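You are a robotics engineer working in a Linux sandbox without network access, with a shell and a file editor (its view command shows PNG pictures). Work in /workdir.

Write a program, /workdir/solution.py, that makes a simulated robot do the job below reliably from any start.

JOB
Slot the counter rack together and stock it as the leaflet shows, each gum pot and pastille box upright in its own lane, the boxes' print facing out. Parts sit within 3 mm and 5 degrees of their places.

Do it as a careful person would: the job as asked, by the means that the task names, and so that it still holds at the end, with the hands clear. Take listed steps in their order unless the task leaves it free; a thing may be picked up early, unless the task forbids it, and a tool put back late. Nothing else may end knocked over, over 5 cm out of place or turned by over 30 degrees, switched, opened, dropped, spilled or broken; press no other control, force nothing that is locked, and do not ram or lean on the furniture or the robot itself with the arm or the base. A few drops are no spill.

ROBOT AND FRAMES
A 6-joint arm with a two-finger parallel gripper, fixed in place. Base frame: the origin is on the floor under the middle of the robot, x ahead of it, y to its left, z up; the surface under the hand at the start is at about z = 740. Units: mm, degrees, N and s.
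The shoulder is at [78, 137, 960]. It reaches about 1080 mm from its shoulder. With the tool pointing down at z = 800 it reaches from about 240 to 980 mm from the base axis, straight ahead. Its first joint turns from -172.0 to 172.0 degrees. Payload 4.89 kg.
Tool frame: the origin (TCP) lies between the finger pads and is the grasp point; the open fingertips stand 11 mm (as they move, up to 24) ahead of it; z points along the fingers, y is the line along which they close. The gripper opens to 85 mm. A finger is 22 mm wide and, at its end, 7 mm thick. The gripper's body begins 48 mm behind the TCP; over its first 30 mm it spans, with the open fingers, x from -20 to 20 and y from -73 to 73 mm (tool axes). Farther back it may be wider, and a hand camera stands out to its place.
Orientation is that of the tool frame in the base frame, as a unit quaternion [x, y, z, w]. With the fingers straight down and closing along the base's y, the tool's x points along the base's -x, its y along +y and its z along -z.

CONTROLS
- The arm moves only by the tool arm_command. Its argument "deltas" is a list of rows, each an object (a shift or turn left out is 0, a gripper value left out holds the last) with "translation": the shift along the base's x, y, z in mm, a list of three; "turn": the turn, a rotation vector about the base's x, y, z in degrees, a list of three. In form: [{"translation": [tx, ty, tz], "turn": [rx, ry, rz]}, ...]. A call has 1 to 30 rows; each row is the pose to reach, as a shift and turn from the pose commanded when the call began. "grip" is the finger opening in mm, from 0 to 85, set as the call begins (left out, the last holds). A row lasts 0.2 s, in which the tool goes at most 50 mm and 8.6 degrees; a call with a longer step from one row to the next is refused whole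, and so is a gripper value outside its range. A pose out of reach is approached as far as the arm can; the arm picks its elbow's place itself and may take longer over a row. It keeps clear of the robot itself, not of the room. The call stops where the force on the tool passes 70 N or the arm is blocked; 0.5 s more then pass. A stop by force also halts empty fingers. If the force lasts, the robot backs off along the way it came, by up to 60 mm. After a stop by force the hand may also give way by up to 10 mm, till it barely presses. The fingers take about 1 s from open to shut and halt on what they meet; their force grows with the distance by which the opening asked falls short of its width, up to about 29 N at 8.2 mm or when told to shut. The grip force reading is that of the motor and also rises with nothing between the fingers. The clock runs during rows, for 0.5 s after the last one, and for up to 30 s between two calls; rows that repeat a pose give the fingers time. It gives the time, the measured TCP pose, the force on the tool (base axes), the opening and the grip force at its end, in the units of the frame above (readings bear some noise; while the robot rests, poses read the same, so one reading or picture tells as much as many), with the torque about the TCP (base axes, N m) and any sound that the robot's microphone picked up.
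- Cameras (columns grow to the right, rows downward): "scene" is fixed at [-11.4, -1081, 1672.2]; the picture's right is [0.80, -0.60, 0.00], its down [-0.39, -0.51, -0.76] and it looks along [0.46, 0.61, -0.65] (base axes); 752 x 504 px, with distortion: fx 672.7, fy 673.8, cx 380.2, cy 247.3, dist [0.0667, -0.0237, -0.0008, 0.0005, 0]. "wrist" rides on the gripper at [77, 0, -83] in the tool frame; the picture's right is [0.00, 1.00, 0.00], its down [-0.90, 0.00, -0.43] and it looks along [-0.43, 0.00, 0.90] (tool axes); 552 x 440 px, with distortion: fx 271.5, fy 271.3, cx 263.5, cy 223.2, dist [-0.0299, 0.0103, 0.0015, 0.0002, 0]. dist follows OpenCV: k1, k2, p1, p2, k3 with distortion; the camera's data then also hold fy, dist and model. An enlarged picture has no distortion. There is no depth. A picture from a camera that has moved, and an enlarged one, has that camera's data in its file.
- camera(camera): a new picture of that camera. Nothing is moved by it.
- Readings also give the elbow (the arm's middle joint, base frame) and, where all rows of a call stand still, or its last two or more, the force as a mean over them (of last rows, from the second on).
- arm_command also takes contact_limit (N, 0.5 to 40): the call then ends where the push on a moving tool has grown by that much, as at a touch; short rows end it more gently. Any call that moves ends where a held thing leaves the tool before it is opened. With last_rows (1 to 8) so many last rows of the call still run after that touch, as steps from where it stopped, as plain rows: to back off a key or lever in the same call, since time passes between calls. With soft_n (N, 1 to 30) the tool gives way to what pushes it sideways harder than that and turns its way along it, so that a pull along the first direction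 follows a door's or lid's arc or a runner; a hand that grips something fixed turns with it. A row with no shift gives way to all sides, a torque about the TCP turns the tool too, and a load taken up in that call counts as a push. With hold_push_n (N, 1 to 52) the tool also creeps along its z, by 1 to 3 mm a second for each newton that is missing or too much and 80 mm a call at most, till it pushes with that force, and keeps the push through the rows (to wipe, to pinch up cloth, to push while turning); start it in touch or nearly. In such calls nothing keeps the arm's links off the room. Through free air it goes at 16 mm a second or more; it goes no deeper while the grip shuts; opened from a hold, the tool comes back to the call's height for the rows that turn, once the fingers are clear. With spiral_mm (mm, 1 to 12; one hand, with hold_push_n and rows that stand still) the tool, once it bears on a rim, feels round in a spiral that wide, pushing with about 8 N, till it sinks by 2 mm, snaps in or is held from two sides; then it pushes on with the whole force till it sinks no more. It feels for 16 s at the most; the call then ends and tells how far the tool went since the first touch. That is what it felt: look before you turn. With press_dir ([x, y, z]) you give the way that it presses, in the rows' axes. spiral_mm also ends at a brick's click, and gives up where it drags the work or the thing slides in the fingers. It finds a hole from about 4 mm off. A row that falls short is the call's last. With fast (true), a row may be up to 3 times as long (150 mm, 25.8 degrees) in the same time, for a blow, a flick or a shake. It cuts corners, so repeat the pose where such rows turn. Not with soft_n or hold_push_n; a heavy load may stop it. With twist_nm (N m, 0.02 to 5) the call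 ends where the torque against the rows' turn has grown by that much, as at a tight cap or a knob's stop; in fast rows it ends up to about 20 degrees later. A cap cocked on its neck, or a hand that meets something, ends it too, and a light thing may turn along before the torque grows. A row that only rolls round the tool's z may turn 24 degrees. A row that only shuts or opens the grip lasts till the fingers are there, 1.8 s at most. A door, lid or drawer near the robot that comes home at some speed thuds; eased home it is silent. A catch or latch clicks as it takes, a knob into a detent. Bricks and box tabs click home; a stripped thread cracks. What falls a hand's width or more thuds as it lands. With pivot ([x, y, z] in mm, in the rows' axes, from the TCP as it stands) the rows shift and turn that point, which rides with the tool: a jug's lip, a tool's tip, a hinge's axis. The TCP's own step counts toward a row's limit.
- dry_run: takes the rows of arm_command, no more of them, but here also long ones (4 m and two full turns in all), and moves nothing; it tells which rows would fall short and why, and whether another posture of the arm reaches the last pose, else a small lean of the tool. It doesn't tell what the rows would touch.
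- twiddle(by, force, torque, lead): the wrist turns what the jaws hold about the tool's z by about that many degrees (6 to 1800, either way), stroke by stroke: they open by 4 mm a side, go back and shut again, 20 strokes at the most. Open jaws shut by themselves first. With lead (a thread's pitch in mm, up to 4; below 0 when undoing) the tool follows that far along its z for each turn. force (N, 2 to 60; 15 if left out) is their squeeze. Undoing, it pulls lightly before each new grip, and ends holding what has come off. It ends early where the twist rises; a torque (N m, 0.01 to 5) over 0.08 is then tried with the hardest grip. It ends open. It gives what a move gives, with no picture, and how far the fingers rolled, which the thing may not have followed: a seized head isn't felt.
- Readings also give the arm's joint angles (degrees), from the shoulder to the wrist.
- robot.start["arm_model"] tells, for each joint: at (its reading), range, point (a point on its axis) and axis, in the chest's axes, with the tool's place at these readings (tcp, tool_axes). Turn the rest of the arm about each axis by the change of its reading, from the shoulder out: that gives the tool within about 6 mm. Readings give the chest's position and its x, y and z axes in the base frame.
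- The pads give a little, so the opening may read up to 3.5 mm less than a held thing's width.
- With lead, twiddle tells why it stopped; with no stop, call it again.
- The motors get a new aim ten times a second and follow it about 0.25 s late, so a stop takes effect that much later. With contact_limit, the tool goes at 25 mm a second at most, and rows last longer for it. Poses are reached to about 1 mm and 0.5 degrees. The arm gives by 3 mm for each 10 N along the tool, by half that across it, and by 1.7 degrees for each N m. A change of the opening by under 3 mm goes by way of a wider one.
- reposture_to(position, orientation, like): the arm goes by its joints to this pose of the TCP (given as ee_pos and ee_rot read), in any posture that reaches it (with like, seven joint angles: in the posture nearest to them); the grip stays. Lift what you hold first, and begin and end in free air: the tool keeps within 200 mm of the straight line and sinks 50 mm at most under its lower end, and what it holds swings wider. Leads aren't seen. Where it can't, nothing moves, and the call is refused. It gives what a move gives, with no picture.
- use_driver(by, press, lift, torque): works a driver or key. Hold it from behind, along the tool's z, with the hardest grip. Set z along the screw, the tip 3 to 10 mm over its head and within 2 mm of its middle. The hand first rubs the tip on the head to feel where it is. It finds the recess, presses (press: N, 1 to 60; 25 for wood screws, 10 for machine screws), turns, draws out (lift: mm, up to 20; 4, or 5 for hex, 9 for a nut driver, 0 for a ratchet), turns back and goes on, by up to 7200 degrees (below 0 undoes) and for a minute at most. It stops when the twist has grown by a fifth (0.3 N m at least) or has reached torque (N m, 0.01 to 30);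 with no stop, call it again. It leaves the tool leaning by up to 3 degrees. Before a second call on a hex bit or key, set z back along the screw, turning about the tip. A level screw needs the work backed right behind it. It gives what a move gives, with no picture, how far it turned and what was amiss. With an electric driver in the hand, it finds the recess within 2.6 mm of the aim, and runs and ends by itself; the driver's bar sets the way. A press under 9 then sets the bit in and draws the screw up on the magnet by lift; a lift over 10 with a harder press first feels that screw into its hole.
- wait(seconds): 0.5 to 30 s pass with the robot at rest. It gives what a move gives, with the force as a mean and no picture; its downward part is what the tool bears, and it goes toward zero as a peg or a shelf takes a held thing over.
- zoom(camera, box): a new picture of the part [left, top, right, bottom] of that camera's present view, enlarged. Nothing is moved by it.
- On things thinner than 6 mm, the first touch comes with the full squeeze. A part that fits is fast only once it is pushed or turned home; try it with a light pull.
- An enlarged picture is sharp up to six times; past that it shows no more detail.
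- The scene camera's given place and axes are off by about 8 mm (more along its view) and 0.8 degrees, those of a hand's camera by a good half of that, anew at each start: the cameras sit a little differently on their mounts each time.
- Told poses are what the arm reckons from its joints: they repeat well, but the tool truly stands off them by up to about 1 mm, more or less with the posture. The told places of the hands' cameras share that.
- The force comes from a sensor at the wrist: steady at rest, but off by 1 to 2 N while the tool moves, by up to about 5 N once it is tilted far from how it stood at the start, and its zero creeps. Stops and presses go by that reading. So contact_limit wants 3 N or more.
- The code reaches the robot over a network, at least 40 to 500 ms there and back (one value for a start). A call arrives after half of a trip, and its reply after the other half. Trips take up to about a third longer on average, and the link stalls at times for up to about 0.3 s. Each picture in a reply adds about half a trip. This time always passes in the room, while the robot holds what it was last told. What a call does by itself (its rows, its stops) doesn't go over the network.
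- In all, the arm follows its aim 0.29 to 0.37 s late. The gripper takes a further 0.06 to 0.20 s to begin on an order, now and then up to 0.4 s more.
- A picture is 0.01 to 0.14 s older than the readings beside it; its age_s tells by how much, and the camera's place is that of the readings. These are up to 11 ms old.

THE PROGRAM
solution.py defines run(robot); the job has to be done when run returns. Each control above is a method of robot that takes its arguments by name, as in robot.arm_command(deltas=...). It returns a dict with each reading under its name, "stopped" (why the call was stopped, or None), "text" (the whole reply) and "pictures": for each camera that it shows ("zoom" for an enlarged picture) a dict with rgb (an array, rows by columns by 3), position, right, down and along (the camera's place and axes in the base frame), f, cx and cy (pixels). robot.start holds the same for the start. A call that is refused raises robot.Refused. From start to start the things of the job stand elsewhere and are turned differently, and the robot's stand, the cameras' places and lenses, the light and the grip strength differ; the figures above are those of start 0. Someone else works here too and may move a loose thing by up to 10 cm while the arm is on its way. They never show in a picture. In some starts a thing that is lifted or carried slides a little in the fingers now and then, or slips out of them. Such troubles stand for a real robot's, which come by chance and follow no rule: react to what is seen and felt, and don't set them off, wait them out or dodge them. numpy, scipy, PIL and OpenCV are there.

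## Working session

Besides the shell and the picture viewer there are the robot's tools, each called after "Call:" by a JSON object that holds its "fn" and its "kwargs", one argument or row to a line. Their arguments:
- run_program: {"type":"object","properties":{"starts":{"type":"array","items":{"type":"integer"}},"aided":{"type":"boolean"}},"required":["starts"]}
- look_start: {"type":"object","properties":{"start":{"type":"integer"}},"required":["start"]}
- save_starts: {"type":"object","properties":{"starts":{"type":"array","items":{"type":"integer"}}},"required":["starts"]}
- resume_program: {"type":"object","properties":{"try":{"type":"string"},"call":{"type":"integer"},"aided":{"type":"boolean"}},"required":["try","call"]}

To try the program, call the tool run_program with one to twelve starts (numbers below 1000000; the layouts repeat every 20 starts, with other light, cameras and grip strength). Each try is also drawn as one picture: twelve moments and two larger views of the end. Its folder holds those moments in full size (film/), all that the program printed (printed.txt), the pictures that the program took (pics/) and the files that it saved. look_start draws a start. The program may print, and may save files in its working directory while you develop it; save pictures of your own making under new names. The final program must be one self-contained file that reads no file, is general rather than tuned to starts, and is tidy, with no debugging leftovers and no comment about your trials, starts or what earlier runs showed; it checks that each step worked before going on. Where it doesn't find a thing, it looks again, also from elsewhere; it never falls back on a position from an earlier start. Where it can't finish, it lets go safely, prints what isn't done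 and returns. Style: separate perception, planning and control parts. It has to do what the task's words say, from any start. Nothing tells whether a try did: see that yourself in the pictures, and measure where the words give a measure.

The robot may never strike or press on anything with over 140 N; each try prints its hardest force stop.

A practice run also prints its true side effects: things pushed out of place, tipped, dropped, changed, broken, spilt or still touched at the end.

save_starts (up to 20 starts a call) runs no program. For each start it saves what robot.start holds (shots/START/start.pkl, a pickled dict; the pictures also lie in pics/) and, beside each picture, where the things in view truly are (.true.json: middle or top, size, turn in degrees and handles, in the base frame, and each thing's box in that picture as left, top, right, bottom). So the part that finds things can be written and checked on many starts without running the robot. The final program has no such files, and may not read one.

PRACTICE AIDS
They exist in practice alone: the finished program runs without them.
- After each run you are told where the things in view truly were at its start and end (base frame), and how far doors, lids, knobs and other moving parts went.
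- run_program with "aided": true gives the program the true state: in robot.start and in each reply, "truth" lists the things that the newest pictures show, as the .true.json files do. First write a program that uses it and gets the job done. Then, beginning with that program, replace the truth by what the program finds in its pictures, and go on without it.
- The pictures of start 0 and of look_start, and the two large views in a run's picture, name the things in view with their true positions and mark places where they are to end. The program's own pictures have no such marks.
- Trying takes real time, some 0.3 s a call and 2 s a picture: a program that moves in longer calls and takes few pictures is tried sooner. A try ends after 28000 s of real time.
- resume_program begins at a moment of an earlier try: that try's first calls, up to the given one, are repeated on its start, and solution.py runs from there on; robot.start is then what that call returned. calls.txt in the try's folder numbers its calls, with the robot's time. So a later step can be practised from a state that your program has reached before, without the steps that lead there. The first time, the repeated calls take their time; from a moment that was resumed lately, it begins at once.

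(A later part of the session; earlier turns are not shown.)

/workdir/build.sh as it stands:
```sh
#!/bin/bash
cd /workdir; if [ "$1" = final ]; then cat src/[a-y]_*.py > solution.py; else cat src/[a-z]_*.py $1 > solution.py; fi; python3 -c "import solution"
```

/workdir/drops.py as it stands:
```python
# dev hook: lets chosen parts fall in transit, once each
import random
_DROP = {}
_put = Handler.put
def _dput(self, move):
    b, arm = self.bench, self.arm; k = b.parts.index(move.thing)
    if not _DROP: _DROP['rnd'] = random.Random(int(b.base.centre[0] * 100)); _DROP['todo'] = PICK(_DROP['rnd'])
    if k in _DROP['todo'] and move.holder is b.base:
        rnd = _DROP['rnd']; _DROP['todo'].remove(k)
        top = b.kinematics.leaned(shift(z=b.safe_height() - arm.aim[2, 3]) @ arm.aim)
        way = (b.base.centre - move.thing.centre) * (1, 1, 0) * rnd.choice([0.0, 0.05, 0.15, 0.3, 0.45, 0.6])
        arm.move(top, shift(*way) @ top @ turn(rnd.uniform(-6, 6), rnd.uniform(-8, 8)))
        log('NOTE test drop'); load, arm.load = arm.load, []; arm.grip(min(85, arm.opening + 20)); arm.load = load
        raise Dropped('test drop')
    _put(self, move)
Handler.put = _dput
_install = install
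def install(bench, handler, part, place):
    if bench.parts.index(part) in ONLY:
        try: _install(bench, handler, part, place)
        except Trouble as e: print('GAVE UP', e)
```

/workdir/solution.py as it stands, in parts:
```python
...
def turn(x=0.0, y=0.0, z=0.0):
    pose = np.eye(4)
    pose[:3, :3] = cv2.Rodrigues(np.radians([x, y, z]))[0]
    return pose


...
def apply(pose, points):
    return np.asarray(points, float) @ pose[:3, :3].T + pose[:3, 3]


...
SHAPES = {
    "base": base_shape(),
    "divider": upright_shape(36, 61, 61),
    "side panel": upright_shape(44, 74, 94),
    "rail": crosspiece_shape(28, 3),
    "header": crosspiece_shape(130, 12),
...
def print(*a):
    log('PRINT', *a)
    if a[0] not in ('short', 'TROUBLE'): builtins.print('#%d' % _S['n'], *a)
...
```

```bash
cd /workdir && cat src/d_plan.py; sed -n 1,110p src/b_product.py
```

```text
GRIP_WIDTHS = {"box": 46.0, "pot": 37.6}
# Where a part can be pinched: x and z in its frame, the axis along which the fingers close, and its width there.
HOLDS = {
    "box": [(0, z, axis, width) for z in (40, 60, 20) for axis, width in ((0, 46), (1, 32))] + [(0, 40, 2, 80)],
    "pot": [(0, z, 1, 40.2) for z in (32, 16, 42)] + [(0, 35, 2, 70)],
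    "divider": [(1, 48, 1, 5), (-30, 28, 1, 5), (40, 55, 1, 5), (0, 10, 1, 5), (-62, 20, 1, 5), (63, 40, 1, 5),
                (15, 30.5, 2, 61), (38, 30.5, 2, 61), (-44, 18, 2, 36), (-61, 18, 2, 36)],
    "side panel": [(10, 55, 1, 5), (-35, 30, 1, 5), (45, 85, 1, 5), (0, 10, 1, 5), (-62, 20, 1, 5), (63, 40, 1, 5),
                   (-7, 37, 2, 74), (-44, 22, 2, 44), (-61, 22, 2, 44)],
    "rail": [(0, 25.5, 1, 5), (0, 14, 1, 5), (-70, 20, 1, 5), (70, 20, 1, 5),
             (0, 14, 2, 28), (-60, 14, 2, 28), (60, 14, 2, 28)],
    "header": [(0, 115, 1, 5), (0, 30, 1, 5), (-80, 100, 1, 5), (80, 100, 1, 5)],
}
# Where a plate can be taken by an edge that juts out: x and z in its frame, and the way that the edge faces.
LIPS = {
    "divider": [(28, 61, 0), (-25.5, 48.5, -42), (65, 45, 90), (65, 18, 90), (-65, 18, -90)]
    + [(x, 0, 180) for x in (0, -45, 45)],
    "side panel": [(27.5, 84, -34), (-25.5, 59, -47), (65, 45, 90), (65, 18, 90), (65, 78, 90), (-65, 22, -90)]
    + [(x, 0, 180) for x in (0, -45, 45)],
    "rail": [(112, 14, 90), (-112, 14, -90)],
    "header": [(x, 130, 0) for x in (0, -45, 45, -85, 85)]
    + [(112 * side, z, 90 * side) for z in (65, 40, 90, 15, 105) for side in (1, -1)]
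    + [(x, 0, 180) for x in (0, -65, 65)],
}


def leaflet_steps():
    """Kind, colour and place in the rack of every part, in the leaflet's order."""
    across = turn(z=90)
    return ([("divider", "white", shift(x, 0, SLOT_FLOOR) @ across) for x in SLOT_XS[1:3]]
            + [("side panel", "teal", shift(x, 0, SLOT_FLOOR) @ across) for x in SLOT_XS[::3]]
            + [("rail", "yellow", shift(0, MIDDLE_NOTCH, HIGH_TIER)), ("rail", "yellow", shift(0, FRONT_NOTCH, LOW_TIER)),
               ("header", "teal", shift(0, BACK_NOTCH, HIGH_TIER))]
            + [("box", c, shift(x, 27.3, HIGH_TIER)) for c, x in (("purple", 65), ("red", 0), ("orange", -65))]
            + [("pot", c, shift(x, -27.3, LOW_TIER)) for c, x in (("blue", 65), ("green", 0), ("pink", -65))])


@dataclass
class Grasp:
    """The tool's pose in a thing's frame, the thing's width there, and how much the grasp is disliked.

    A grasp that meets a plate askew turns into another one as the plate lines up with the fingers.
    """
    tool: np.ndarray
    width: float
    cost: float = 0.0
    at_end: bool = False
    edgewise: bool = False
    lined_up: "Grasp" = None

    @property
    def held(self):
        return self.lined_up or self

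    @property
    def opening(self):
        return self.width + 4.5

    @property
    def least(self):
        """The opening below which nothing is between the fingers."""
        return max(self.width - 4.0, 2.5)

    @property
    def closing(self):
        """The opening to ask for: a gentle squeeze, except on a plate."""
        return self.width - (8.0 if self.edgewise else 5.0)


def pinch(point, yaw, pitch, width, at_end=False):
    """The grasp that has a point of the thing between the pads, 9 mm from their ends."""
    tool = shift(*point) @ turn(z=yaw) @ turn(y=-pitch) @ DOWN @ shift(z=9 - fingertip(width))
    return Grasp(tool, width, abs(pitch) / 5, at_end)


def top_grasps(kind):
    width = GRIP_WIDTHS.get(kind, 5.0)
    if kind == "pot":
        return [pinch((0, 0, 61), 0, pitch, width) for pitch in (0, 10, 20, 25, 30, 35, 40, 50)]
    if kind == "box":
        return [pinch((0, -2, 69), yaw, pitch, width) for yaw in (90, -90) for pitch in (0, 10, -10, 20, -20, 30, 40)]
    point = {"divider": (7, 0, 50.5), "side panel": (10, 0, 48), "rail": (0, 0, 21.5), "header": (0, 0, 98)}[kind]
    return [pinch(point, yaw, pitch, width) for yaw in (0, 180) for pitch in (0, 10, 20, 30)]


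def end_grasps():
    """Slanting grasps at the end of a rail, for where the header board leaves no room above it."""
    return [pinch((side * (inset - 112), 0, 15), yaw, pitch, 5.0, True)
            for inset, pitch in ((1, 30), (3, 35), (5, 40), (7, 45)) for side, yaw in ((1, 0), (-1, 180))]


def lip_grasps(kind, pose):
    """Grasps from above with one finger under a raised edge, for a plate that lies too flat to be met squarely."""
    upper, depth = np.sign(pose[2, 1]), 10.0
    for (x, z, facing), skew, yaw in product(LIPS.get(kind, ()), (15, 28, 38, 46), (0, 180)):
        edge, hand = shift(x, 0, z) @ turn(y=facing), turn(z=yaw) @ DOWN
        if abs(pose[2, 1]) > 0.6 and (pose @ edge)[2, 3] > TABLE_Z + 12:
            width = (5 + depth * np.sin(np.radians(skew))) / np.cos(np.radians(skew))
            askew = edge @ shift(0, -2.5 * upper) @ turn(x=-upper * skew) @ shift(0, upper * width / 2)
            cost = 5 + skew / 20 + abs(apply(inverse(edge), SHAPES[kind].middle)[0]) / 25
            yield Grasp(askew @ hand @ shift(z=depth - fingertip(width)), width, cost,
                        lined_up=Grasp(edge @ hand @ shift(z=depth + skew / 20 - fingertip(5)), 5.0))


def free_grasps(kind, pose):
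    """Grasps from whichever side is up, for a part that lies any way."""
    grasps, up = list(lip_grasps(kind, pose)), pose[2, :3]
    for number, (x, z, axis, width) in enumerate(HOLDS[kind]):
        closing, point, edgewise = np.eye(3)[axis], np.array([x, 0.0, z]), axis == 2 and kind not in STOCK
        if edgewise or (kind, axis) == ("pot", 1):
            closing = unit(np.cross(up, (1, 0, 0) if edgewise else (1e-3, 0, 1)))
        if abs(closing @ up) > 0.75 or (edgewise and abs(closing[2]) < 0.6):
            continue
        down = unit((closing @ up) * closing - up)
        if edgewise:
            point, width = point + down * width / 2 * abs(up[2]), np.abs(closing) @ (0, 5, width)
        for side, pitch in product((1, -1), (0, 20, -20, 38, -38, 45, -45, 52, -52)):
            tool = shift(*point)
            tool[:3, :3] = np.c_[np.cross(side * closing, down), side * closing, down] @ turn(y=pitch)[:3, :3]
            if edgewise:
                # From edge to edge of a flat plate, only the lowest corners of the fingertips reach beside it.
                tool = tool @ shift(11 * np.sign(pitch), 0, -fingertip(width))
                grasps += [Grasp(shift(*depth * down) @ tool, width, number / 2 + 12 / depth, edgewise=True)
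                           for depth in (2.1, 7)]
            else:
                grasps.append(Grasp(tool @ shift(z=8 - fingertip(width)), width, 1 + number / 2))
    return grasps


def raised(tool, height):
    """The tool's pose at some height above a grasp, in the plane of the pads."""
    way = (0, 0, 1) - tool[2, 1] * tool[:3, 1]
    return shift(*height * way / way[2]) @ tool


class Zone:
    """The part of the room that is known to be free: over the things as they first stood, and up to the robot."""

    def __init__(self, points, shoulder):
        self.table = cv2.convexHull(np.float32(points[:, :2]))
        self.air = cv2.convexHull(np.float32(np.r_[points, [shoulder]][:, :2]))

    def excess(self, point, hull=None):
        """How far a point lies outside."""
        return -cv2.pointPolygonTest(self.air if hull is None else hull, tuple(point[:2]), True)

    def confined(self, pose, margin):
        """The pose shifted toward the middle till it lies no more than a margin outside."""
        while self.excess(pose[:3, 3]) > margin:
            pose = shift(*10 * unit(self.air.mean((0, 1)) - pose[:2, 3])) @ pose
        return pose


class Obstacles:
    """Distances from the hand and the wrist to the things on the table."""

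    def __init__(self, things, kinematics, zone):
        points = np.concatenate([[[0, 0, 0]]] + [t.surface for t in things])
        self.points = points[np.unique(np.int32(points / 3), axis=0, return_index=True)[1]]
        self.kinematics, self.zone = kinematics, zone

    def distances(self, points):
        """The level distance from each point to the nearest obstacle."""
        return cKDTree(self.points[:, :2]).query(points[:, :2])[0]

    def clearance(self, tool, opening):
        """The least gap while the hand comes down to a pose."""
        blocks = np.array(finger_blocks(opening) + HOUSING_BLOCKS, float)
        middles, halves = blocks.mean(2), np.ptp(blocks, axis=2) / 2
        gaps = [30.0, (apply(tool, middles)[:, 2] - halves @ np.abs(tool[2, :3])).min() - TABLE_Z + 1]
        points = apply(inverse(tool), self.points)
        way = np.arange(0, 130, 8)[:, None] * (inverse(tool) @ raised(tool, 1))[:3, 3]
        for middle, half in zip(middles, halves):
            near = points[np.all(np.abs(points - middle - way[-1] / 2) < half + np.abs(way[-1]) / 2 + 7, axis=1)]
            if len(near):
                gaps.append((np.abs(near - middle - way[:, None]) - half).max(2).min())
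            if min(gaps) < 0:
                return min(gaps)
        joints = self.kinematics.wrist_joints(tool)
        for centre in np.r_[joints, (joints[1:] + joints[:-1]) / 2]:
            gaps += [np.linalg.norm(self.points - centre, axis=1).min() - 70, centre[2] - 70 - TABLE_Z]
        return min(gaps)

    def cost(self, tool, opening):
        """How awkward it is to bring the hand down to a pose; infinite where it cannot be done."""
        kinematics, lean = self.kinematics, 180 - tilt_of(tool)
        if lean > 56 or self.zone.excess(apply(tool, (0, 0, -250))) > max(self.zone.excess(tool[:3, 3]), 0) + 45:
            return np.inf
        if not (kinematics.reaches(tool) and kinematics.reaches(raised(tool, 45))):
            return np.inf
        gap = self.clearance(tool, opening)
        if gap < 0.5:
            return np.inf
        return max(0.0, 6 - gap) ** 2 / 5 + abs(kinematics.solve(tool)[1]) / 150 + (lean / 30) ** 2 + 8 * abs(tool[2, 1])


@dataclass
class Move:
    """One grasp that takes a thing to a place in a holder or, with no holder, on the table.

    The thing's poses at the source and at the place are each turned by one of its symmetries to suit the arm.
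    """
    thing: Thing
    grasp: Grasp
    source: np.ndarray
    holder: Thing
    place: np.ndarray

    @property
    def target(self):
        return self.holder.pose @ self.place if self.holder else self.place

    @property
    def in_rack(self):
        return bool(self.holder) and self.holder.kind == "base"

    @property
    def slots_in(self):
        return bool(self.holder) and self.thing.kind not in STOCK

    @property
    def rise(self):
        """A height above the target at which the thing is clear of all rims, even if it has slid in the fingers."""
        return {"header": 80, "pot": 70}.get(self.thing.kind, 58) if self.in_rack else 32

    @property
    def ledge(self):
        """A pose close to the target at which a plate misses its slot and rests on level ground."""
        if not self.in_rack:
            return shift(z=STAND_HEIGHT - GROOVE_FLOOR) @ self.target @ shift(0, 6.5)
        return self.target @ (shift(20, 10, HIGH_TIER - SLOT_FLOOR) if self.thing.kind in UPRIGHTS else shift(9, 0, 13))


@dataclass
class Push:
    """A level stroke of the shut fingers that slides a fallen thing along the table."""
    thing: Thing
    tool: np.ndarray
    way: np.ndarray


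class Planner:
    """Works out the moves for one part, with the other things as they stand now.

    Misses are poses of the tool at which a grasp has failed.
    """

    def __init__(self, thing, others, kinematics, zone, misses=()):
        self.thing, self.others, self.kinematics, self.zone, self.misses = thing, others, kinematics, zone, misses
        self.base = next(t for t in others if t.kind == "base")
        self.stands = [t for t in others if t.kind.endswith("stand")]
        self.obstacles = Obstacles(others, kinematics, zone)

    def moves(self, place):
        """Moves that bring the part to its place in the rack, then those that prepare for that, best first."""
        thing, kind = self.thing, self.thing.kind
        standing = tilt_of(thing.pose) < 15
        if standing and tilt_of(thing.pose) > 0.1 and not thing.holder and kind not in STOCK:
            yield from self.transfers(top_grasps(kind), self.grooves(self.stands))
        if standing:
            yield from self.transfers(top_grasps(kind), [(self.base, self.base.pose @ place)])
        if kind == "rail" and standing and thing.holder in self.stands:
            yield from self.transfers(end_grasps(), self.grooves([thing.holder]))
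        else:
            yield from self.stock_turns() if kind in STOCK else self.plate_turns()
        if standing:
            yield from chain(self.clearances(), () if thing.holder else self.pushes())
        elif free_grasps(kind, thing.pose):
            ways = self.pushes(), self.clearances()
            # A push may lay the header board flat on the table, where it cannot be gripped.
            yield from chain(*reversed(ways) if kind == "header" else ways)

    def stock_turns(self):
        """Moves to an empty place: upright, or else lying with its top toward the robot, or else away from it."""
        kind, tilt = self.thing.kind, tilt_of(self.thing.pose)
        grasps = free_grasps(kind, self.thing.pose) + (top_grasps(kind) if tilt < 45 else [])
        for lengthwise, (pitch, yaws) in product((False, True), ((0, [0]), (-90, [0, 30, -30]), (90, [30, -30]))):
            rests = [turn(z=yaw) @ turn(y=pitch) @ turn(z=roll) for yaw in yaws for roll in ([0, 90] if kind == "box" else [0])]
            yield from self.transfers([g for g in grasps if (g.width > 60) == lengthwise], self.table_places(rests))

    def plate_turns(self):
        """Moves that stand a fallen plate upright, or first on its end or its top, or else lay it where there is room."""
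        def stances(pitches):
            yield from (place for pitch in pitches for place in self.grooves(self.stands, pitch))
            if kind in UPRIGHTS or not pitches[0]:
                yield from self.table_places([turn(z=yaw) @ turn(y=pitches[0]) for yaw in (135, -135, 45, -45)])

        kind = self.thing.kind
        grasps, upright = free_grasps(kind, self.thing.pose), list(stances([0]))
        yield from self.transfers(grasps, upright)
        for move in self.transfers(grasps, stances([90, -90])):
            if any(self.transfers(free_grasps(kind, move.target), upright, move.target)):
                yield move
        if tilt_of(self.thing.pose) < 165:
            yield from self.transfers(grasps, self.grooves(self.stands, 200.3 if kind == "side panel" else 180))
        rests = [turn(z=yaw) @ turn(x=roll) for yaw in (0, 180) for roll in (90, -90)]
        yield from self.transfers(grasps, self.table_places(rests))

    def pushes(self):
        """Strokes that slide a hemmed-in part toward the open, those that gain the most room first."""
        thing, obstacles, options = self.thing, self.obstacles, []
        points = apply(thing.pose, thing.shape.skin)
        footprint, around = cKDTree(points[:, :2]), cKDTree(obstacles.points[:, :2])

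        def clashes(way):
            gaps, nearest = footprint.query((obstacles.points - way)[:, :2], distance_upper_bound=1.5)
            return np.sum(obstacles.points[gaps < np.inf, 2] > points[nearest[gaps < np.inf], 2] + 6)

        def room(way):
            return np.minimum(around.query((points[::8] + way)[:, :2])[0], 50).mean()

        alleys = [yaw_of(t.pose) + angle for t in (self.base, *self.stands) for angle in range(0, 360, 90)]
        for heading in [*alleys, *range(0, 360, 15)]:
            frame = shift(*thing.centre[:2]) @ turn(z=heading)
            for length in range(20, 261, 20):
                way = length * frame[:3, 0]
                if clashes(way) > clashes(0) + 8 or self.zone.excess(thing.centre + way, self.zone.table) > 50:
                    break
                options.append((room(way) - room(0) - length / 25, frame, length))
        itself = Obstacles([thing], self.kinematics, self.zone)
        options = sorted((option for option in options if option[0] > 2), key=lambda option: -option[0])
        for (_, frame, length), yaw, level in product(options, (90, -90, 0, 180), (-4, 1.5)):
            ahead = apply(inverse(frame), points)
            ahead = ahead[np.abs(ahead[:, 1]) < 11]
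            rear = ahead[ahead[:, 0] < ahead[:, 0].min() + 8].min(0)
            tool = frame @ shift(rear[0] - 20, 0, rear[2] + level + fingertip(0)) @ turn(z=yaw) @ DOWN
            if itself.clearance(tool, 0) > 1 and all(
                    obstacles.cost(shift(*step * frame[:3, 0]) @ tool, 0) < np.inf for step in range(0, length + 21, 20)):
                yield Push(thing, tool, (length + 12) * frame[:3, 0])

    def clearances(self):
        """Moves that take a standing neighbour out of the way."""
        thing = self.thing
        near = Obstacles([thing], self.kinematics, self.zone)
        gaps = {t: near.distances(t.surface).min() for t in self.others
                if t.kind in HOLDS and t.holder is not self.base and tilt_of(t.pose) < 15}
        for other in sorted((t for t in gaps if gaps[t] < 50), key=lambda t: gaps[t] - t.shape.high[2] / 4):
            planner = Planner(other, [thing] + [t for t in self.others if t is not other], self.kinematics, self.zone)
            grooves = [] if other.kind in STOCK else planner.grooves(self.stands)
            places = chain(grooves, planner.table_places([turn(z=yaw) for yaw in (0, 90)]))
            yield from (move for move in planner.transfers(top_grasps(other.kind) + free_grasps(other.kind, other.pose), places)
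                        if near.distances(apply(move.target, other.shape.points)).min() > gaps[other] + 25)

    def transfers(self, grasps, targets, source=None):
        """For each (holder, pose) target that one grasp can serve, the best such move."""
        thing = self.thing
        source = thing.pose if source is None else source
        turns = [turn(z=angle) for angle in SYMMETRIES.get(thing.kind, (0,))]

        def best_turn(pose, grasp):
            # A rail held by its end stays low, so it cannot be swung round.
            poses = [pose @ t for t in turns if not grasp.at_end or (pose @ t)[:3, 0] @ source[:3, 0] > 0]
            cost, pose = min(((self.obstacles.cost(p @ grasp.tool, grasp.opening), p) for p in poses),
                             key=lambda option: option[0])
            if cost < np.inf:
                itself = Obstacles([Thing(thing.kind, thing.colour, pose)], self.kinematics, self.zone)
                cost += 0 if itself.clearance(pose @ grasp.tool, grasp.opening + 4) > 0 else np.inf
                cost += 3 * sum(all(np.less(gap_between(pose @ grasp.tool, miss), 6)) for miss in self.misses)
            return cost, pose

        takes = [(grasp, *best_turn(source, grasp)) for grasp in grasps]
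        takes = sorted(((grasp.cost + cost, grasp, pose) for grasp, cost, pose in takes), key=lambda take: take[0])
        for holder, target in targets:
            best, least = None, np.inf
            for take, grasp, pose in takes:
                if take >= least:
                    break
                put, turned = best_turn(target, grasp.held)
                if take + put < least:
                    best = Move(thing, grasp, pose, holder, inverse(holder.pose) @ turned if holder else turned)
                    least = take + put
            if best:
                yield best

    def grooves(self, stands, pitch=0):
        """Places in the stands where the plate can stand, upright or pitched onto an end, roomiest first."""
        plate, places = self.thing, []
        rest = resting(plate.shape, turn(y=pitch))
        yaws = (0,) if plate.kind in SYMMETRIES else (0, 180)
        for stand in stands:
            around = Obstacles([t for t in self.others if t is not stand], self.kinematics, self.zone)
            for y, x, yaw in product(groove_offsets(stand), (0, -20, 20), yaws):
                pose = stand.pose @ shift(x, y, GROOVE_FLOOR) @ turn(z=yaw) @ rest
                room = around.distances(apply(pose, plate.shape.points)).min()
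                if room > 8 and (pitch or any(around.clearance(pose @ g.tool, g.opening) > 2
                                              for g in top_grasps(plate.kind) if not g.cost)):
                    places.append((abs(x) - min(room, 50), stand, pose))
        return [place[1:] for place in sorted(places, key=lambda p: p[0])]

    def table_places(self, rests):
        """Empty places on the table that a leaning hand can get at, best first. The rests face away from the robot."""
        thing, kinematics = self.thing, self.kinematics
        spots = np.mgrid[-500:501:30, -700:701:30, 0:1].reshape(3, -1).T + self.base.pose[:3, 3]
        radius = np.ptp(thing.shape.vertices, axis=0).max() / 2
        room = self.obstacles.distances(spots) - radius
        order = np.argsort(np.linalg.norm(spots - thing.centre, axis=1) - 5 * np.minimum(room, 70))
        frames = (shift(*spot[:2], TABLE_Z) @ turn(z=kinematics.bearing(spot)) for spot in spots[order[room[order] > 15]]
                  if self.zone.excess(spot, self.zone.table) < 10 and self.zone.excess(spot) < 10 - radius)
        usable = (frame for frame in frames
                  if all(self.obstacles.cost(frame @ shift(z=35) @ turn(y=-lean) @ DOWN, 60) < np.inf for lean in (0, 45)))
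        return ((None, frame @ resting(thing.shape, rest)) for frame in islice(usable, 16) for rest in rests)


# ================================================================ product
# The rack's frame lies under the middle of its base: x to the customer's right, y to the back.
# A plate's frame lies in the middle of its lower edge: x along it, z up.

TABLE_Z = 740.0
SLOT_XS = (-97.5, -32.5, 32.5, 97.5)
SLOT_FLOOR, LOW_TIER, HIGH_TIER, STEP_Y = 8.0, 18.0, 43.0, -5.0
FRONT_NOTCH, MIDDLE_NOTCH, BACK_NOTCH = -53.0, 1.5, 53.0
GROOVE_PITCH, GROOVE_FLOOR, STAND_HEIGHT = 38.0, 8.0, 18.0
UPRIGHTS, CROSSPIECES, STOCK = ("divider", "side panel"), ("rail", "header"), ("box", "pot")
SYMMETRIES = {"rail": (0, 180), "header": (0, 180), "box": (0, 180), "pot": range(0, 360, 10)}
PRINT_BANDS = {"box": ((10, 16), (24, 49), (59, 67)), "pot": ((8, 30),)}


def notch(x, mouth, end):
    """Outline of a chamfered notch, in counter-clockwise order of the plate's outline."""
    s = np.sign(mouth - end)
    half = [(4.9 * s, mouth), (2.9 * s, mouth - 3 * s), (2.9 * s, end)]
    return [(x + dx, z) for dx, z in half] + [(x - dx, z) for dx, z in reversed(half)]


def upright_shape(front, middle, back):
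    rise = [(42.5, back), (12.5, middle)] if back > middle else []
    outline = [(-65, 2), (-63, 0), (63, 0), (65, 2), (65, back), *notch(BACK_NOTCH, back, 48), *rise,
               *notch(MIDDLE_NOTCH, middle, 48), (-11.5, middle), (-39.5, front),
               *notch(FRONT_NOTCH, front, 23), (-65, front)]
    return Shape(*prism(outline, 1, -2.5, 2.5), spacing=2.0)


def crosspiece_shape(height, corner):
    outline = [(-112, 2), (-110, 0), *(p for x in SLOT_XS for p in notch(x, 0, 13.5)), (110, 0), (112, 2),
               (112, height - corner), (112 - corner, height), (corner - 112, height), (-112, height - corner)]
    return Shape(*prism(outline, 1, -2.5, 2.5), spacing=2.0)


def base_shape():
    up, triangles, edges = (0, 0, 1), [], []
    walls = [-118] + [x + s * 3.9 for x in SLOT_XS for s in (-1, 1)] + [118]
    for side, top in ((-1, LOW_TIER), (1, HIGH_TIER)):
        rim, end = side * 74, side * 65.6
        triangles += block((-118, 118), sorted((end, rim)), (0, top))[0]
        edges.append(((-118, rim, top), (118, rim, top), up, (0, side, 0)))
        for xs in zip(walls[::2], walls[1::2]):
            triangles += block(xs, sorted((STEP_Y, end)), (0, top))[0]
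            if side > 0:
                edges.append(((xs[0], STEP_Y, top), (xs[1], STEP_Y, top), up, (0, -1, 0)))
        for s in (-1, 1):
            edges.append(((s * 118, rim, top), (s * 118, STEP_Y, top), up, (s, 0, 0)))
            edges += [((x + s * 2.85, end, top - 1), (x + s * 2.85, STEP_Y, top - 1), up, (-s, 0, 0))
                      for x in SLOT_XS]
        edges += [((x - 2.85, end, top), (x + 2.85, end, top), up, (0, -side, 0)) for x in SLOT_XS]
    return Shape(triangles, edges)


def pot_shape():
    angles = np.radians(np.arange(0, 360, 15))
    circle = np.c_[np.cos(angles), np.sin(angles)]
    return Shape(*joined(prism(20.1 * circle, 2, 1.5, 48), prism(18.5 * circle, 2, 53, 69)))


def stand_shape(length, width):
    return Shape(*block((-length / 2, length / 2), (-width / 2, width / 2), (0, STAND_HEIGHT)))


SHAPES = {
    "base": base_shape(),
    "divider": upright_shape(36, 61, 61),
    "side panel": upright_shape(44, 74, 94),
    "rail": crosspiece_shape(28, 3),
    "header": crosspiece_shape(130, 12),
    "box": Shape(*block((-22.8, 22.8), (-15.8, 15.8), (0.2, 79.8))),
    "pot": pot_shape(),
    "panel stand": stand_shape(100, 158),
    "rail stand": stand_shape(150, 120),
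}


@dataclass(eq=False)
class Thing:
    """A thing on the table, in a holder (a stand, the rack) or in the hand. If lost, it may be at a likely pose."""
    kind: str
    colour: str
    local: np.ndarray = field(default_factory=shift)
    holder: object = None
    load: list = field(default_factory=list)
    likely: list = field(default_factory=list)

    @property
    def name(self):
        return f"{self.colour} {self.kind}"

    @property
    def shape(self):
        return SHAPES[self.kind]

    @property
    def pose(self):
        return self.holder.pose @ self.local if self.holder else self.local

    @pose.setter
    def pose(self, pose):
        self.local = inverse(self.holder.pose) @ pose if self.holder else pose

    @property
    def centre(self):
        return apply(self.pose, self.shape.middle)

    @property
    def corners(self):
        return np.concatenate([apply(t.pose, t.shape.vertices) for t in [self, *self.load]])
```

```bash
cd /workdir && python3 -c "
from solution import *
for p in (200.3,159.7,200,201,202):
    v=np.unique(apply(turn(y=p), SHAPES['side panel'].vertices)[:,[0,2]].round(2),axis=0)
    v=v[np.argsort(v[:,1])][:5]; print(p, (v-(0,v[0,1])).tolist())
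print(apply(turn(y=200.3), SHAPES['side panel'].middle))
"; cat src/f_bench.py; cat b2.sh
```

```text
#0 200.3 [[-72.47, 0.0], [-14.89, 0.030000000000001137], [-77.72, 1.9500000000000028], [-22.48, 2.8400000000000034], [-86.92, 5.3500000000000085]]
#0 159.7 [[-28.35, 0.0], [-21.69, 2.4599999999999937], [-12.5, 5.859999999999999], [-20.86, 5.969999999999999], [-7.25, 7.799999999999997]]
#0 200 [[-72.09, 0.0], [-14.5, 0.3299999999999983], [-77.35, 1.9200000000000017], [-22.11, 3.0999999999999943], [-86.56, 5.269999999999996]]
#0 201 [[-15.78, 0.0], [-73.36, 0.6799999999999926], [-78.59, 2.6899999999999977], [-23.35, 2.9099999999999966], [-87.74, 6.199999999999989]]
#0 202 [[-17.06, 0.0], [-74.62, 1.6899999999999977], [-24.57, 3.030000000000001], [-79.81, 3.780000000000001], [-25.3, 6.570000000000007]]
class Bench:
    """Keeps track of where everything is, and goes to look."""

    def __init__(self, arm, eyes):
        self.arm, self.eyes, self.kinematics = arm, eyes, arm.kinematics
        self.base = Thing("base", "brown")
        self.stands = [Thing("panel stand", "wood"), Thing("rail stand", "wood")]
        grooves = ([("divider", "white", -0.5), ("divider", "white", 0.5),
                    ("side panel", "teal", -1.5), ("side panel", "teal", 1.5)],
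                   [("rail", "yellow", 1), ("rail", "yellow", 0), ("header", "teal", -1)])
        for stand, plates in zip(self.stands, grooves):
            for kind, colour, groove in plates:
                Thing(kind, colour).hand_to(stand, shift(0, groove * GROOVE_PITCH, GROOVE_FLOOR))
        self.stock = [Thing(kind, colour) for kind, colour, _ in leaflet_steps() if kind in STOCK]
        self.parts = [plate for stand in self.stands for plate in stand.load] + self.stock
        self.unseen = [self.base, *self.stands, *self.stock]
        self.zone, self.misses, self.lost, self.confirmed = None, [], [], []

    def things(self, without=None):
        """All that has been seen, but for one thing and its load."""
        return [t for t in [self.base, *self.stands, *self.parts]
                if not {t, t.holder or t} & {without, *self.unseen}]

    def planner(self, part):
        return Planner(part, self.things(part), self.kinematics, self.zone, self.misses)

    def lose(self, thing):
        thing.hand_to(None)
        if thing not in self.unseen:
            self.unseen.append(thing)
            self.lost.append(thing)

    def find_lost(self):
        """Looks once for each thing that has been lost since the last time."""
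        for thing in [t for t in self.lost if t in self.unseen]:
            self.find(thing)
        self.lost = []

    def safe_height(self, *goals):
        """The height of the TCP at which the hand and its load pass over everything, turned as now or as in a goal."""
        tops = [t.corners[:, 2].max() for t in self.things() if t not in self.arm.load]
        hanging = [tool[2, 3] - apply(tool @ t.local, t.shape.vertices)[:, 2].min()
                   for t in self.arm.load for tool in (self.arm.pose, *goals)]
        return max(tops + [TABLE_Z + (180 if self.unseen else 100)]) + max(hanging + [30]) + 25

    def travel(self, goal, **options):
        """Up, across and down to a pose in free air."""
        height = self.safe_height(goal)
        if np.hypot(*(goal - self.arm.aim)[:2, 3]) < 15 and gap_between(goal, self.arm.aim)[1] < 10:
            height = 0
        vias = [self.kinematics.leaned(raised(pose, height - pose[2, 3]))
                for pose in (self.arm.aim, goal) if pose[2, 3] < height - 3]
        self.arm.move(*vias, goal, **options)

    def hover(self, pose, **options):
        """Goes to the safe height above a pose."""
        self.travel(self.kinematics.leaned(raised(pose, max(self.safe_height(pose) - pose[2, 3], 100))), **options)

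    def go_look(self, *where):
        """Goes to a viewpoint, with empty fingers opened out of the camera's way."""
        self.travel(self.viewpoint(*where), **{} if self.arm.load else {"grip": 85.0})

    def viewpoint(self, point, height=1030.0, yaw=0.0, aside=-20.0):
        """A pose from which the hand camera looks down on a point, with the hand that far to the camera's side."""
        ahead = shift(*point[:2], max(height, self.safe_height())) @ turn(z=self.kinematics.bearing(point) - 12)
        for back in sorted(range(-200, 500, 20), key=abs):
            pose = ahead @ shift(-back) @ turn(y=-back / 10) @ turn(z=yaw) @ shift(-aside) @ DOWN
            if self.zone:
                pose = self.zone.confined(pose, 30)
            if self.kinematics.solve(pose)[2] > 25:
                break
        return pose

    def note(self, view, things, doubt=1.0):
        """Searches a view for things standing on the table; gives those that it shows."""
        shown = []
        for thing in things:
            found = search(view, thing, standing_poses(thing.kind), self.things(thing) if doubt == 1 else (), doubt)
            if found.good and view.shows(apply(found.pose, thing.shape.vertices)).mean() > 0.7:
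                middle = thing.shape.middle
                centre = view.on_level(view.project(apply(found.pose, middle)), TABLE_Z + middle[2])
                thing.pose = shift(*centre) @ turn(z=yaw_of(found.pose)) @ shift(*-middle)
                shown.append(thing)
        self.unseen = [t for t in self.unseen if t not in shown]
        return shown

    def find(self, thing):
        """Looks where a thing was, through the scene camera, and all round; tells whether it was found."""
        def from_above(yaw):
            self.go_look(thing.centre, 1030, yaw, 70 if yaw and thing.kind in STOCK else -20)
            return self.note(self.eyes.look(), [thing])

        self.lose(thing)
        if self.zone and thing in self.parts:
            return self.trace(thing)
        if thing.pose[2, 3] and from_above(0):
            return True
        middle = self.arm.pose[:3, 3] if self.base in self.unseen else self.base.centre
        for yaw in (0, -70, 70, -140, 140):
            if self.note(self.eyes.look("scene"), [thing], doubt=8) and from_above(yaw):
                return True
            self.travel(self.kinematics.leaned(self.viewpoint(middle, 1120, yaw) @ turn(y=-15)))
            if self.note(self.eyes.look(), [thing]) and from_above(yaw):
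                return True
        self.lose(thing)
        return False

    def calibrate(self):
        """Finds how the hand camera sits on its mount, by seeing the base from four sides."""
        base, sightings = self.base, []
        above = shift(*base.centre[:2], 1000) @ turn(z=self.kinematics.bearing(base.centre) - 14)
        for side in (shift(-170, 0, -20) @ turn(y=-20), turn(z=120), turn(), turn(z=-120)):
            self.travel(self.kinematics.leaned(above @ side @ DOWN))
            view = self.eyes.look(points=apply(base.pose, base.shape.vertices), margin=20)
            rough = search(view, base, standing_poses("base"), self.things(base), doubt=8).pose
            sight = unit(rough[:3, 3] - view.eye)
            found = max((fit([view], base, shift(*sight * far) @ rough, (1.5, 1.5, 2, 0.5, 0.5, 1), self.things(base))
                         for far in (-12, -8, -4, 0, 4, 8, 12)), key=lambda f: f.edges)
            found = fit([view], base, found.pose, (1, 1, 2, 0.5, 0.5, 0.5), self.things(base))
            if found.edges < 0.6:
                return False
            sightings.append((view, found.pose))
        correction, pose, disagreement = mount_correction(sightings)
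        if disagreement > 3.5:
            return False
        self.eyes.correction["wrist"], base.pose = correction, pose
        self.eyes.average_mount()
        return True

    def survey(self):
        """Finds everything, first roughly through the scene camera and then with the calibrated hand camera."""
        scene = View(self.eyes.first["scene"], self.eyes.white["scene"], np.eye(4))
        rough = {thing: thing.centre for thing in self.note(scene, self.unseen, doubt=8)}
        if not any(self.find(self.base) and self.calibrate() for _ in range(4)):
            raise Trouble("the rack's base was not found")
        waiting = [*self.stands, *self.stock]
        while waiting:
            thing = min(waiting, key=lambda t: (t in self.unseen, np.linalg.norm(t.centre - self.arm.pose[:3, 3])))
            shown = []
            if thing not in self.unseen:
                self.go_look(thing.centre, 1080)
                shown = self.note(self.eyes.look(), waiting)
            if thing not in shown:
                self.find(thing)
            waiting = [t for t in waiting if t is not thing and t not in shown]
        self.zone = Zone(np.concatenate([t.corners for t in self.things()]), self.kinematics.shoulder)
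        if rough:
            self.eyes.correction["scene"] = scene_correction(scene, [(seen, t.centre) for t, seen in rough.items()])

    def trace(self, part):
        """Finds a part that was moved or has fallen, however it lies; tells whether it was found."""
        was, tried = part.pose, []
        origin = part.centre
        for point, yaw in ((origin, 0), (self.base.centre, 120), (self.stands[0].centre, -60), (self.stands[1].centre, 60)):
            self.go_look(point, 1080, yaw)
            clues = [(0.15, apply(pose, part.shape.middle)) for pose in part.likely]
            clues += [clue for camera in ("wrist", "scene") for clue in glimpses(self.eyes.look(camera), part, self.things())
                      if self.zone.excess(clue[1], self.zone.table) < 300]
            for _, place in sorted(clues, key=lambda clue: np.hypot(*(clue[1] - origin)[:2]) - 300 * clue[0])[:3 + len(tried) // 2]:
                if all(np.hypot(*(place - other)[:2]) > 30 for other in tried):
                    tried.append(place)
                    if self.study(part, place):
                        return True
        part.pose = was
        return False

    def study(self, part, place):
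        """Looks at a place from three sides; tells whether the part lies there."""
        radius = np.linalg.norm(part.shape.high - part.shape.middle)
        around = place + (radius + 20) * np.r_[np.eye(3), -np.eye(3)[:2]]
        part.pose, views = shift(*(place - part.shape.middle)), []
        for yaw in (-80, 0, 80):
            self.go_look(place, 900 + radius, yaw, 45)
            views.append(self.eyes.look(points=around))
        found = tumbled_fit(views, self.eyes.look("scene", around), part, self.things())
        if not plausible(found, part, self.things()):
            return False
        part.pose = settled(part.shape, found.pose)
        self.unseen.remove(part)
        return True

    def follow(self, view, thing):
        """The best fit of a thing near where it was."""
        others, frame = self.things(thing), shift(*thing.centre)
        if thing.holder and thing.kind not in STOCK:
            foot = shift(*thing.centre[:2], thing.corners[:, 2].min()) @ turn(z=yaw_of(thing.pose @ turn(z=90)) + 90)
            found = refit([view], thing, (1.5, 0.3, 0.1, 0.7, 0.05, 0.15), (10, 0.3, 0.1, 3.5, 0.05, 0.15), others, foot, 0.04)
            slide = as_six(inverse(foot) @ found.pose @ inverse(thing.pose) @ foot)
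            slide *= 1, 1, 0, abs(slide[3]) > 2.5, 0, 1
            return Fit(foot @ nudge(slide) @ inverse(foot) @ thing.pose, found.edges, max(found.cover, 0.5))
        if thing in self.parts:
            on_table = tilt_of(thing.pose) < 1 and thing.pose[2, 3] < TABLE_Z + 3
            pose = at_level(thing.pose, self.base.pose[2, 3]) if on_table else thing.pose
            return fit([view], thing, pose, (2.5, 2.5, 0.01, 0.01, 0.01, 4), others, frame)
        thing.pose = levelled(thing.pose)
        return refit([view], thing, (0.6, 0.6, 0.1, 0.05, 0.05, 0.2), (2.5, 2.5, 0.1, 0.05, 0.05, 1), others, frame)

    def refine(self, view, thing):
        found = self.follow(view, thing)
        if not found.good:
            self.lose(thing)
            raise Trouble(f"the {thing.name} is not where it was")
        thing.pose = found.pose if thing in self.parts else levelled(found.pose)

    def refresh(self):
        """Checks the things below the hand, and finds those that were moved; tells whether there were any."""
        view, moved = self.eyes.look(), {}
        for thing in [t for t in self.things() if not t.holder and t not in self.confirmed]:
            shown = view.shows(apply(thing.pose, thing.shape.points[::5]), triangles_of(self.things(thing)))
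            if shown.mean() < 0.7 or np.linalg.norm(thing.centre - view.eye) > 550:
                continue
            here = self.follow(view, thing)
            gone = here.cover < (0.1 if thing.kind == "header" else 0.3) or gap_between(here.pose, thing.pose)[0] > 5
            if not gone and here.edges < 0.6 and tilt_of(thing.pose) < 1:
                there = search(view, thing, standing_poses(thing.kind), self.things(thing))
                gone = there.good and there.score > here.score and gap_between(there.pose, here.pose)[0] > 4
            if gone:
                moved[thing] = thing.centre
        for thing in moved:
            self.lose(thing)
        self.find_lost()
        self.confirmed = [thing for thing, was in moved.items() if np.linalg.norm(thing.centre - was) < 3]
        return bool(moved)

    def holder_view(self, holder, points):
        """A hand camera view of some points, which updates the pose of the holder that it shows."""
        view = self.eyes.look(points=points)
        found = self.follow(view, holder)
        if found.good:
            holder.pose = levelled(found.pose)
        return view

    def both_views(self, holder, points):
        """Views of some points by the hand camera, and by the scene camera lined up on the holder that both show."""
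        wrist, scene = self.holder_view(holder, points), self.eyes.look("scene", points, 5)
        found = fit([scene], holder, holder.pose, (1.2, 1.2, 0.05, 0.02, 0.02, 0.02), self.things(holder))
        scene.pose = holder.pose @ inverse(found.pose) @ scene.pose
        return [wrist, scene] if found.good else [wrist]

    def inspect(self, parts):
        """Sees how parts sit in the rack, from a second side where one seems out of place."""
        for x in (-60, 60):
            if parts:
                self.go_look(apply(self.base.pose, (x, -70, 0)), 1010)
                views = self.both_views(self.base, self.base.corners)
                poses = {part: seat_of(views, part, self.things(part)) for part in parts}
                parts = [part for part in parts if poses[part] is None or not part.matches(poses[part])]
        for part in parts:
            if poses[part] is None:
                self.lose(part)
            else:
                part.pose = poses[part]

    def seated(self, part, place):
        return part not in self.unseen and part.matches(self.base.pose @ place)


#!/bin/bash
./brief.sh $1 ${2:-1400} | sed -E 's/#[0-9]+ (divider|side panel|rail|header|box|pot) \|/./g; s/#[0-9]+ (rail|header) tilt 0>0 (rail|panel) stand \|/:/; s/ out of the fingers//g; s/#[0-9]+ SND\|//g' | grep -v '^$' | paste - - | sed 's/\t#0//'Traceback (most recent call last):
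  File "<string>", line 6, in <module>
    print(apply(turn(y=200.3), SHAPES['side panel'].middle))
    ~~~~~^^^^^^^^^^^^^^^^^^^^^^^^^^^^^^^^^^^^^^^^^^^^^^^^^^^
  File "/workdir/solution.py", line 2102, in print
    if a[0] not in ('short', 'TROUBLE'): builtins.print('#%d' % _S['n'], *a)
       ^^^^^^^^^^^^^^^^^^^^^^^^^^^^^^^^
ValueError: The truth value of an array with more than one element is ambiguous. Use a.any() or a.all()
```

```bash
cd /workdir && cat > pick3.py <<'E'
ONLY = (0, 3, 4, 5, 6)
def PICK(rnd): return [0, 3, 6]
E
./build.sh "pick3.py drops.py"; cat src/z_dev.py
```

```text
# ---- dev logging
import sys, pickle, traceback, time, builtins, zlib
np.set_printoptions(suppress=True, precision=2, linewidth=220)
_LOG = []; _PICS = []; _FITS = []; _S = {'n': 0, 'truth': None}
def log(*a): _LOG.append(' '.join(str(x) for x in a))
def print(*a):
    log('PRINT', *a)
    if a[0] not in ('short', 'TROUBLE'): builtins.print('#%d' % _S['n'], *a)
class _Robot:
    def __init__(s, r): s.r = r; s.start = r.start; s.Refused = r.Refused; s.seen = {}
    def __getattr__(s, name):
        def call(**kw):
            r = getattr(s.r, name)(**kw); _S['n'] += 1
            if name == 'zoom':
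                p = dict(r['pictures']['zoom']); r['pictures']['zoom']['n'] = _S['n']; log('#%d zoom' % _S['n'], kw['camera'], kw['box'])
            else:
                extra = [l for l in r['text'].split('\n') if l.split(':')[0] not in ('clock', 'ee_pos', 'ee_rot', 'ft_force', 'ft_torque', 'grip_width', 'finger_force', 'joint angles', 'elbow', 'chest position', 'chest axes', "joints allow a turn about the tool's z of", 'stops so far')]
                log('#%d' % _S['n'], name[:3], len(kw.get('deltas', ())), {k[:4]: round(v, 1) if np.isscalar(v) else v for k, v in kw.items() if k != 'deltas'} or '', 't', r['clock'], r['ee_pos'], 'F', r['ft_force'], 'w', r['grip_width'], r['finger_force'], 'j6', r['joint angles'][-1], '; '.join(e.replace('the force on the tool changed by as much as was asked', 'TOUCH').split('; the commanded')[0][:150] for e in extra))
            if 'truth' in r: _S['truth'] = r['truth']
            return r
        return call
_NAMES = {'base': 'rack base', 'divider': 'lane divider', 'side panel': 'side panel', 'rail': 'price rail', 'header': 'header board', 'box': 'pastille box', 'pot': 'gum pot', 'panel stand': 'grooved stand', 'rail stand': 'grooved stand'}
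def _terr(thing, pose):
    c = apply(pose, thing.shape.middle); ts = [t for t in _S['truth'] or () if t['name'] == _NAMES[thing.kind]]
    if not ts: return ''
    t = min(ts, key=lambda t: np.linalg.norm(c - t['centre']))
    return 'true-est %s yaw %.1f tilt %s/%.1f' % (np.round(pose[:3, :3].T @ (t['centre'] - c), 1), wrap(4 * (t['yaw'] - yaw_of(pose))) / 4, t['tilt'], tilt_of(pose))
_vinit = View.__init__
def _vi(self, picture, white, correction, hand=()):
    _vinit(self, picture, white, correction, hand); self.n = picture.get('n', 0)
    _PICS.append(dict(n=self.n, picture={k: v for k, v in picture.items() if k != 'rgb'}, white=white, correction=correction, hand=np.float32(hand), truth=_S['truth'], tool=_S['arm'].pose, opening=_S['arm'].opening))
View.__init__ = _vi
_ainit = Arm.__init__
def _ai(self, robot): _ainit(self, robot); _S['arm'] = self
Arm.__init__ = _ai
_fit = fit; _search = search
def _snap(t): return (t.kind, t.colour, t.pose, [(p.kind, p.colour, p.local) for p in t.load])
def fit(views, thing, pose, spread, others=(), frame=None, **kw):
    f = _fit(views, thing, pose, spread, others, frame, **kw); view = views[0]
    if not _S.get('quiet'):
        F = pose if frame is None else frame
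        _FITS.append(dict(n=view.n, ns=[v.n for v in views], thing=_snap(thing), pose=pose, spread=spread, others=[_snap(t) for t in others], frame=frame, kw=kw, result=f.pose))
        log('    fit%d' % (len(_FITS) - 1), sys._getframe(1).f_code.co_name, thing.name, as_six(inverse(F) @ f.pose @ inverse(pose) @ F), 'e%.2f c%.2f' % (f.edges, f.cover), _terr(thing, f.pose))
    return f
def search(view, thing, rests, others=(), *a, **kw):
    q = _S.get('quiet'); _S['quiet'] = True; f = _search(view, thing, rests, others, *a, **kw); _S['quiet'] = q
    _FITS.append(dict(n=view.n, thing=_snap(thing), pose=f.pose, others=[_snap(t) for t in others], result=f.pose))
    if f.edges: log('    search%d' % (len(_FITS) - 1), thing.name, f.pose[:3, 3].round(), 'e%.2f c%.2f' % (f.edges, f.cover), _terr(thing, f.pose))
    return f
def _wrap(owner, name, quiet=False, show=None):
    if not (hasattr(owner, name) if owner else name in globals()): return
    g = getattr(owner, name) if owner else globals()[name]
    def w(*a, **kw):
        if not show: log('>>', name, *[x.thing.name if isinstance(x, Move) else x.name for x in a if isinstance(x, (Thing, Move))][:1])
        q = _S.get('quiet'); _S['quiet'] = quiet or q
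        try: r = g(*a, **kw)
        except Trouble as e:
            if not getattr(e, 'told', 0): e.told = 1; print('TROUBLE', name, e)
            raise
        finally: _S['quiet'] = q
        if show: log('  =', name, show(r))
        return r
    setattr(owner, name, w) if owner else globals().__setitem__(name, w)
_wrap(Bench, 'calibrate', True); _wrap(Bench, 'find'); _wrap(Bench, 'inspect'); _wrap(None, 'tumbled_fit', True, show=lambda f: (f.pose[:3, 3], round(tilt_of(f.pose)), 'e%.2f c%.2f' % (f.edges, f.cover))); _wrap(None, 'resemblance', show=lambda r: round(r, 2)); _wrap(Bench, 'refresh', show=lambda r: r and 'NOTE moved')
for _n in [n for n in vars(Handler) if n[0] != '_' and n not in ('tool_for', 'release', 'carry_out', 'lift', 'approach') and callable(vars(Handler)[n])]: _wrap(Handler, _n)
_wrap(None, 'mount_correction', show=lambda r: (as_six(r[0]), r[1][:3, 3], round(r[2], 2)))
_tf = tumbled_fit
def tumbled_fit(views, scene, thing, others):
    s = _snap(thing); f = _tf(views, scene, thing, others); log('  TUMBLE', _terr(thing, f.pose))
    _TUMBLES.append(dict(ns=[v.n for v in views + [scene]], thing=s, likely=list(thing.likely), others=[_snap(t) for t in others], result=f.pose, e=f.edges, c=f.cover, ok=plausible(f, thing, others))); return f
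_TUMBLES = []
_co = Handler.carry_out
def _carry(self, m):
    log('  = MOVE', m.thing.name, 'tilt %.0f>%.0f' % (tilt_of(m.source), tilt_of(m.target)), m.holder and m.holder.kind, 'lean %.0f>%.0f w%.0f' % (180 - tilt_of(m.source @ m.grasp.tool), 180 - tilt_of(m.target @ m.grasp.tool), m.grasp.width), m.thing.centre.round(), m.target[:3, 3].round()); _co(self, m)
Handler.carry_out = _carry
_run = run
def run(robot):
    t0 = time.process_time()
    try: _run(_Robot(robot))
    except Exception: log(traceback.format_exc()); print(traceback.format_exc()[-100:])
    finally:
        log('cpu', time.process_time() - t0)
        open('log.txt', 'w').write('\n'.join(_LOG) + '\n'); pickle.dump(dict(pics=_PICS, fits=_FITS, tumbles=_TUMBLES), open('log.pkl', 'wb'))
```

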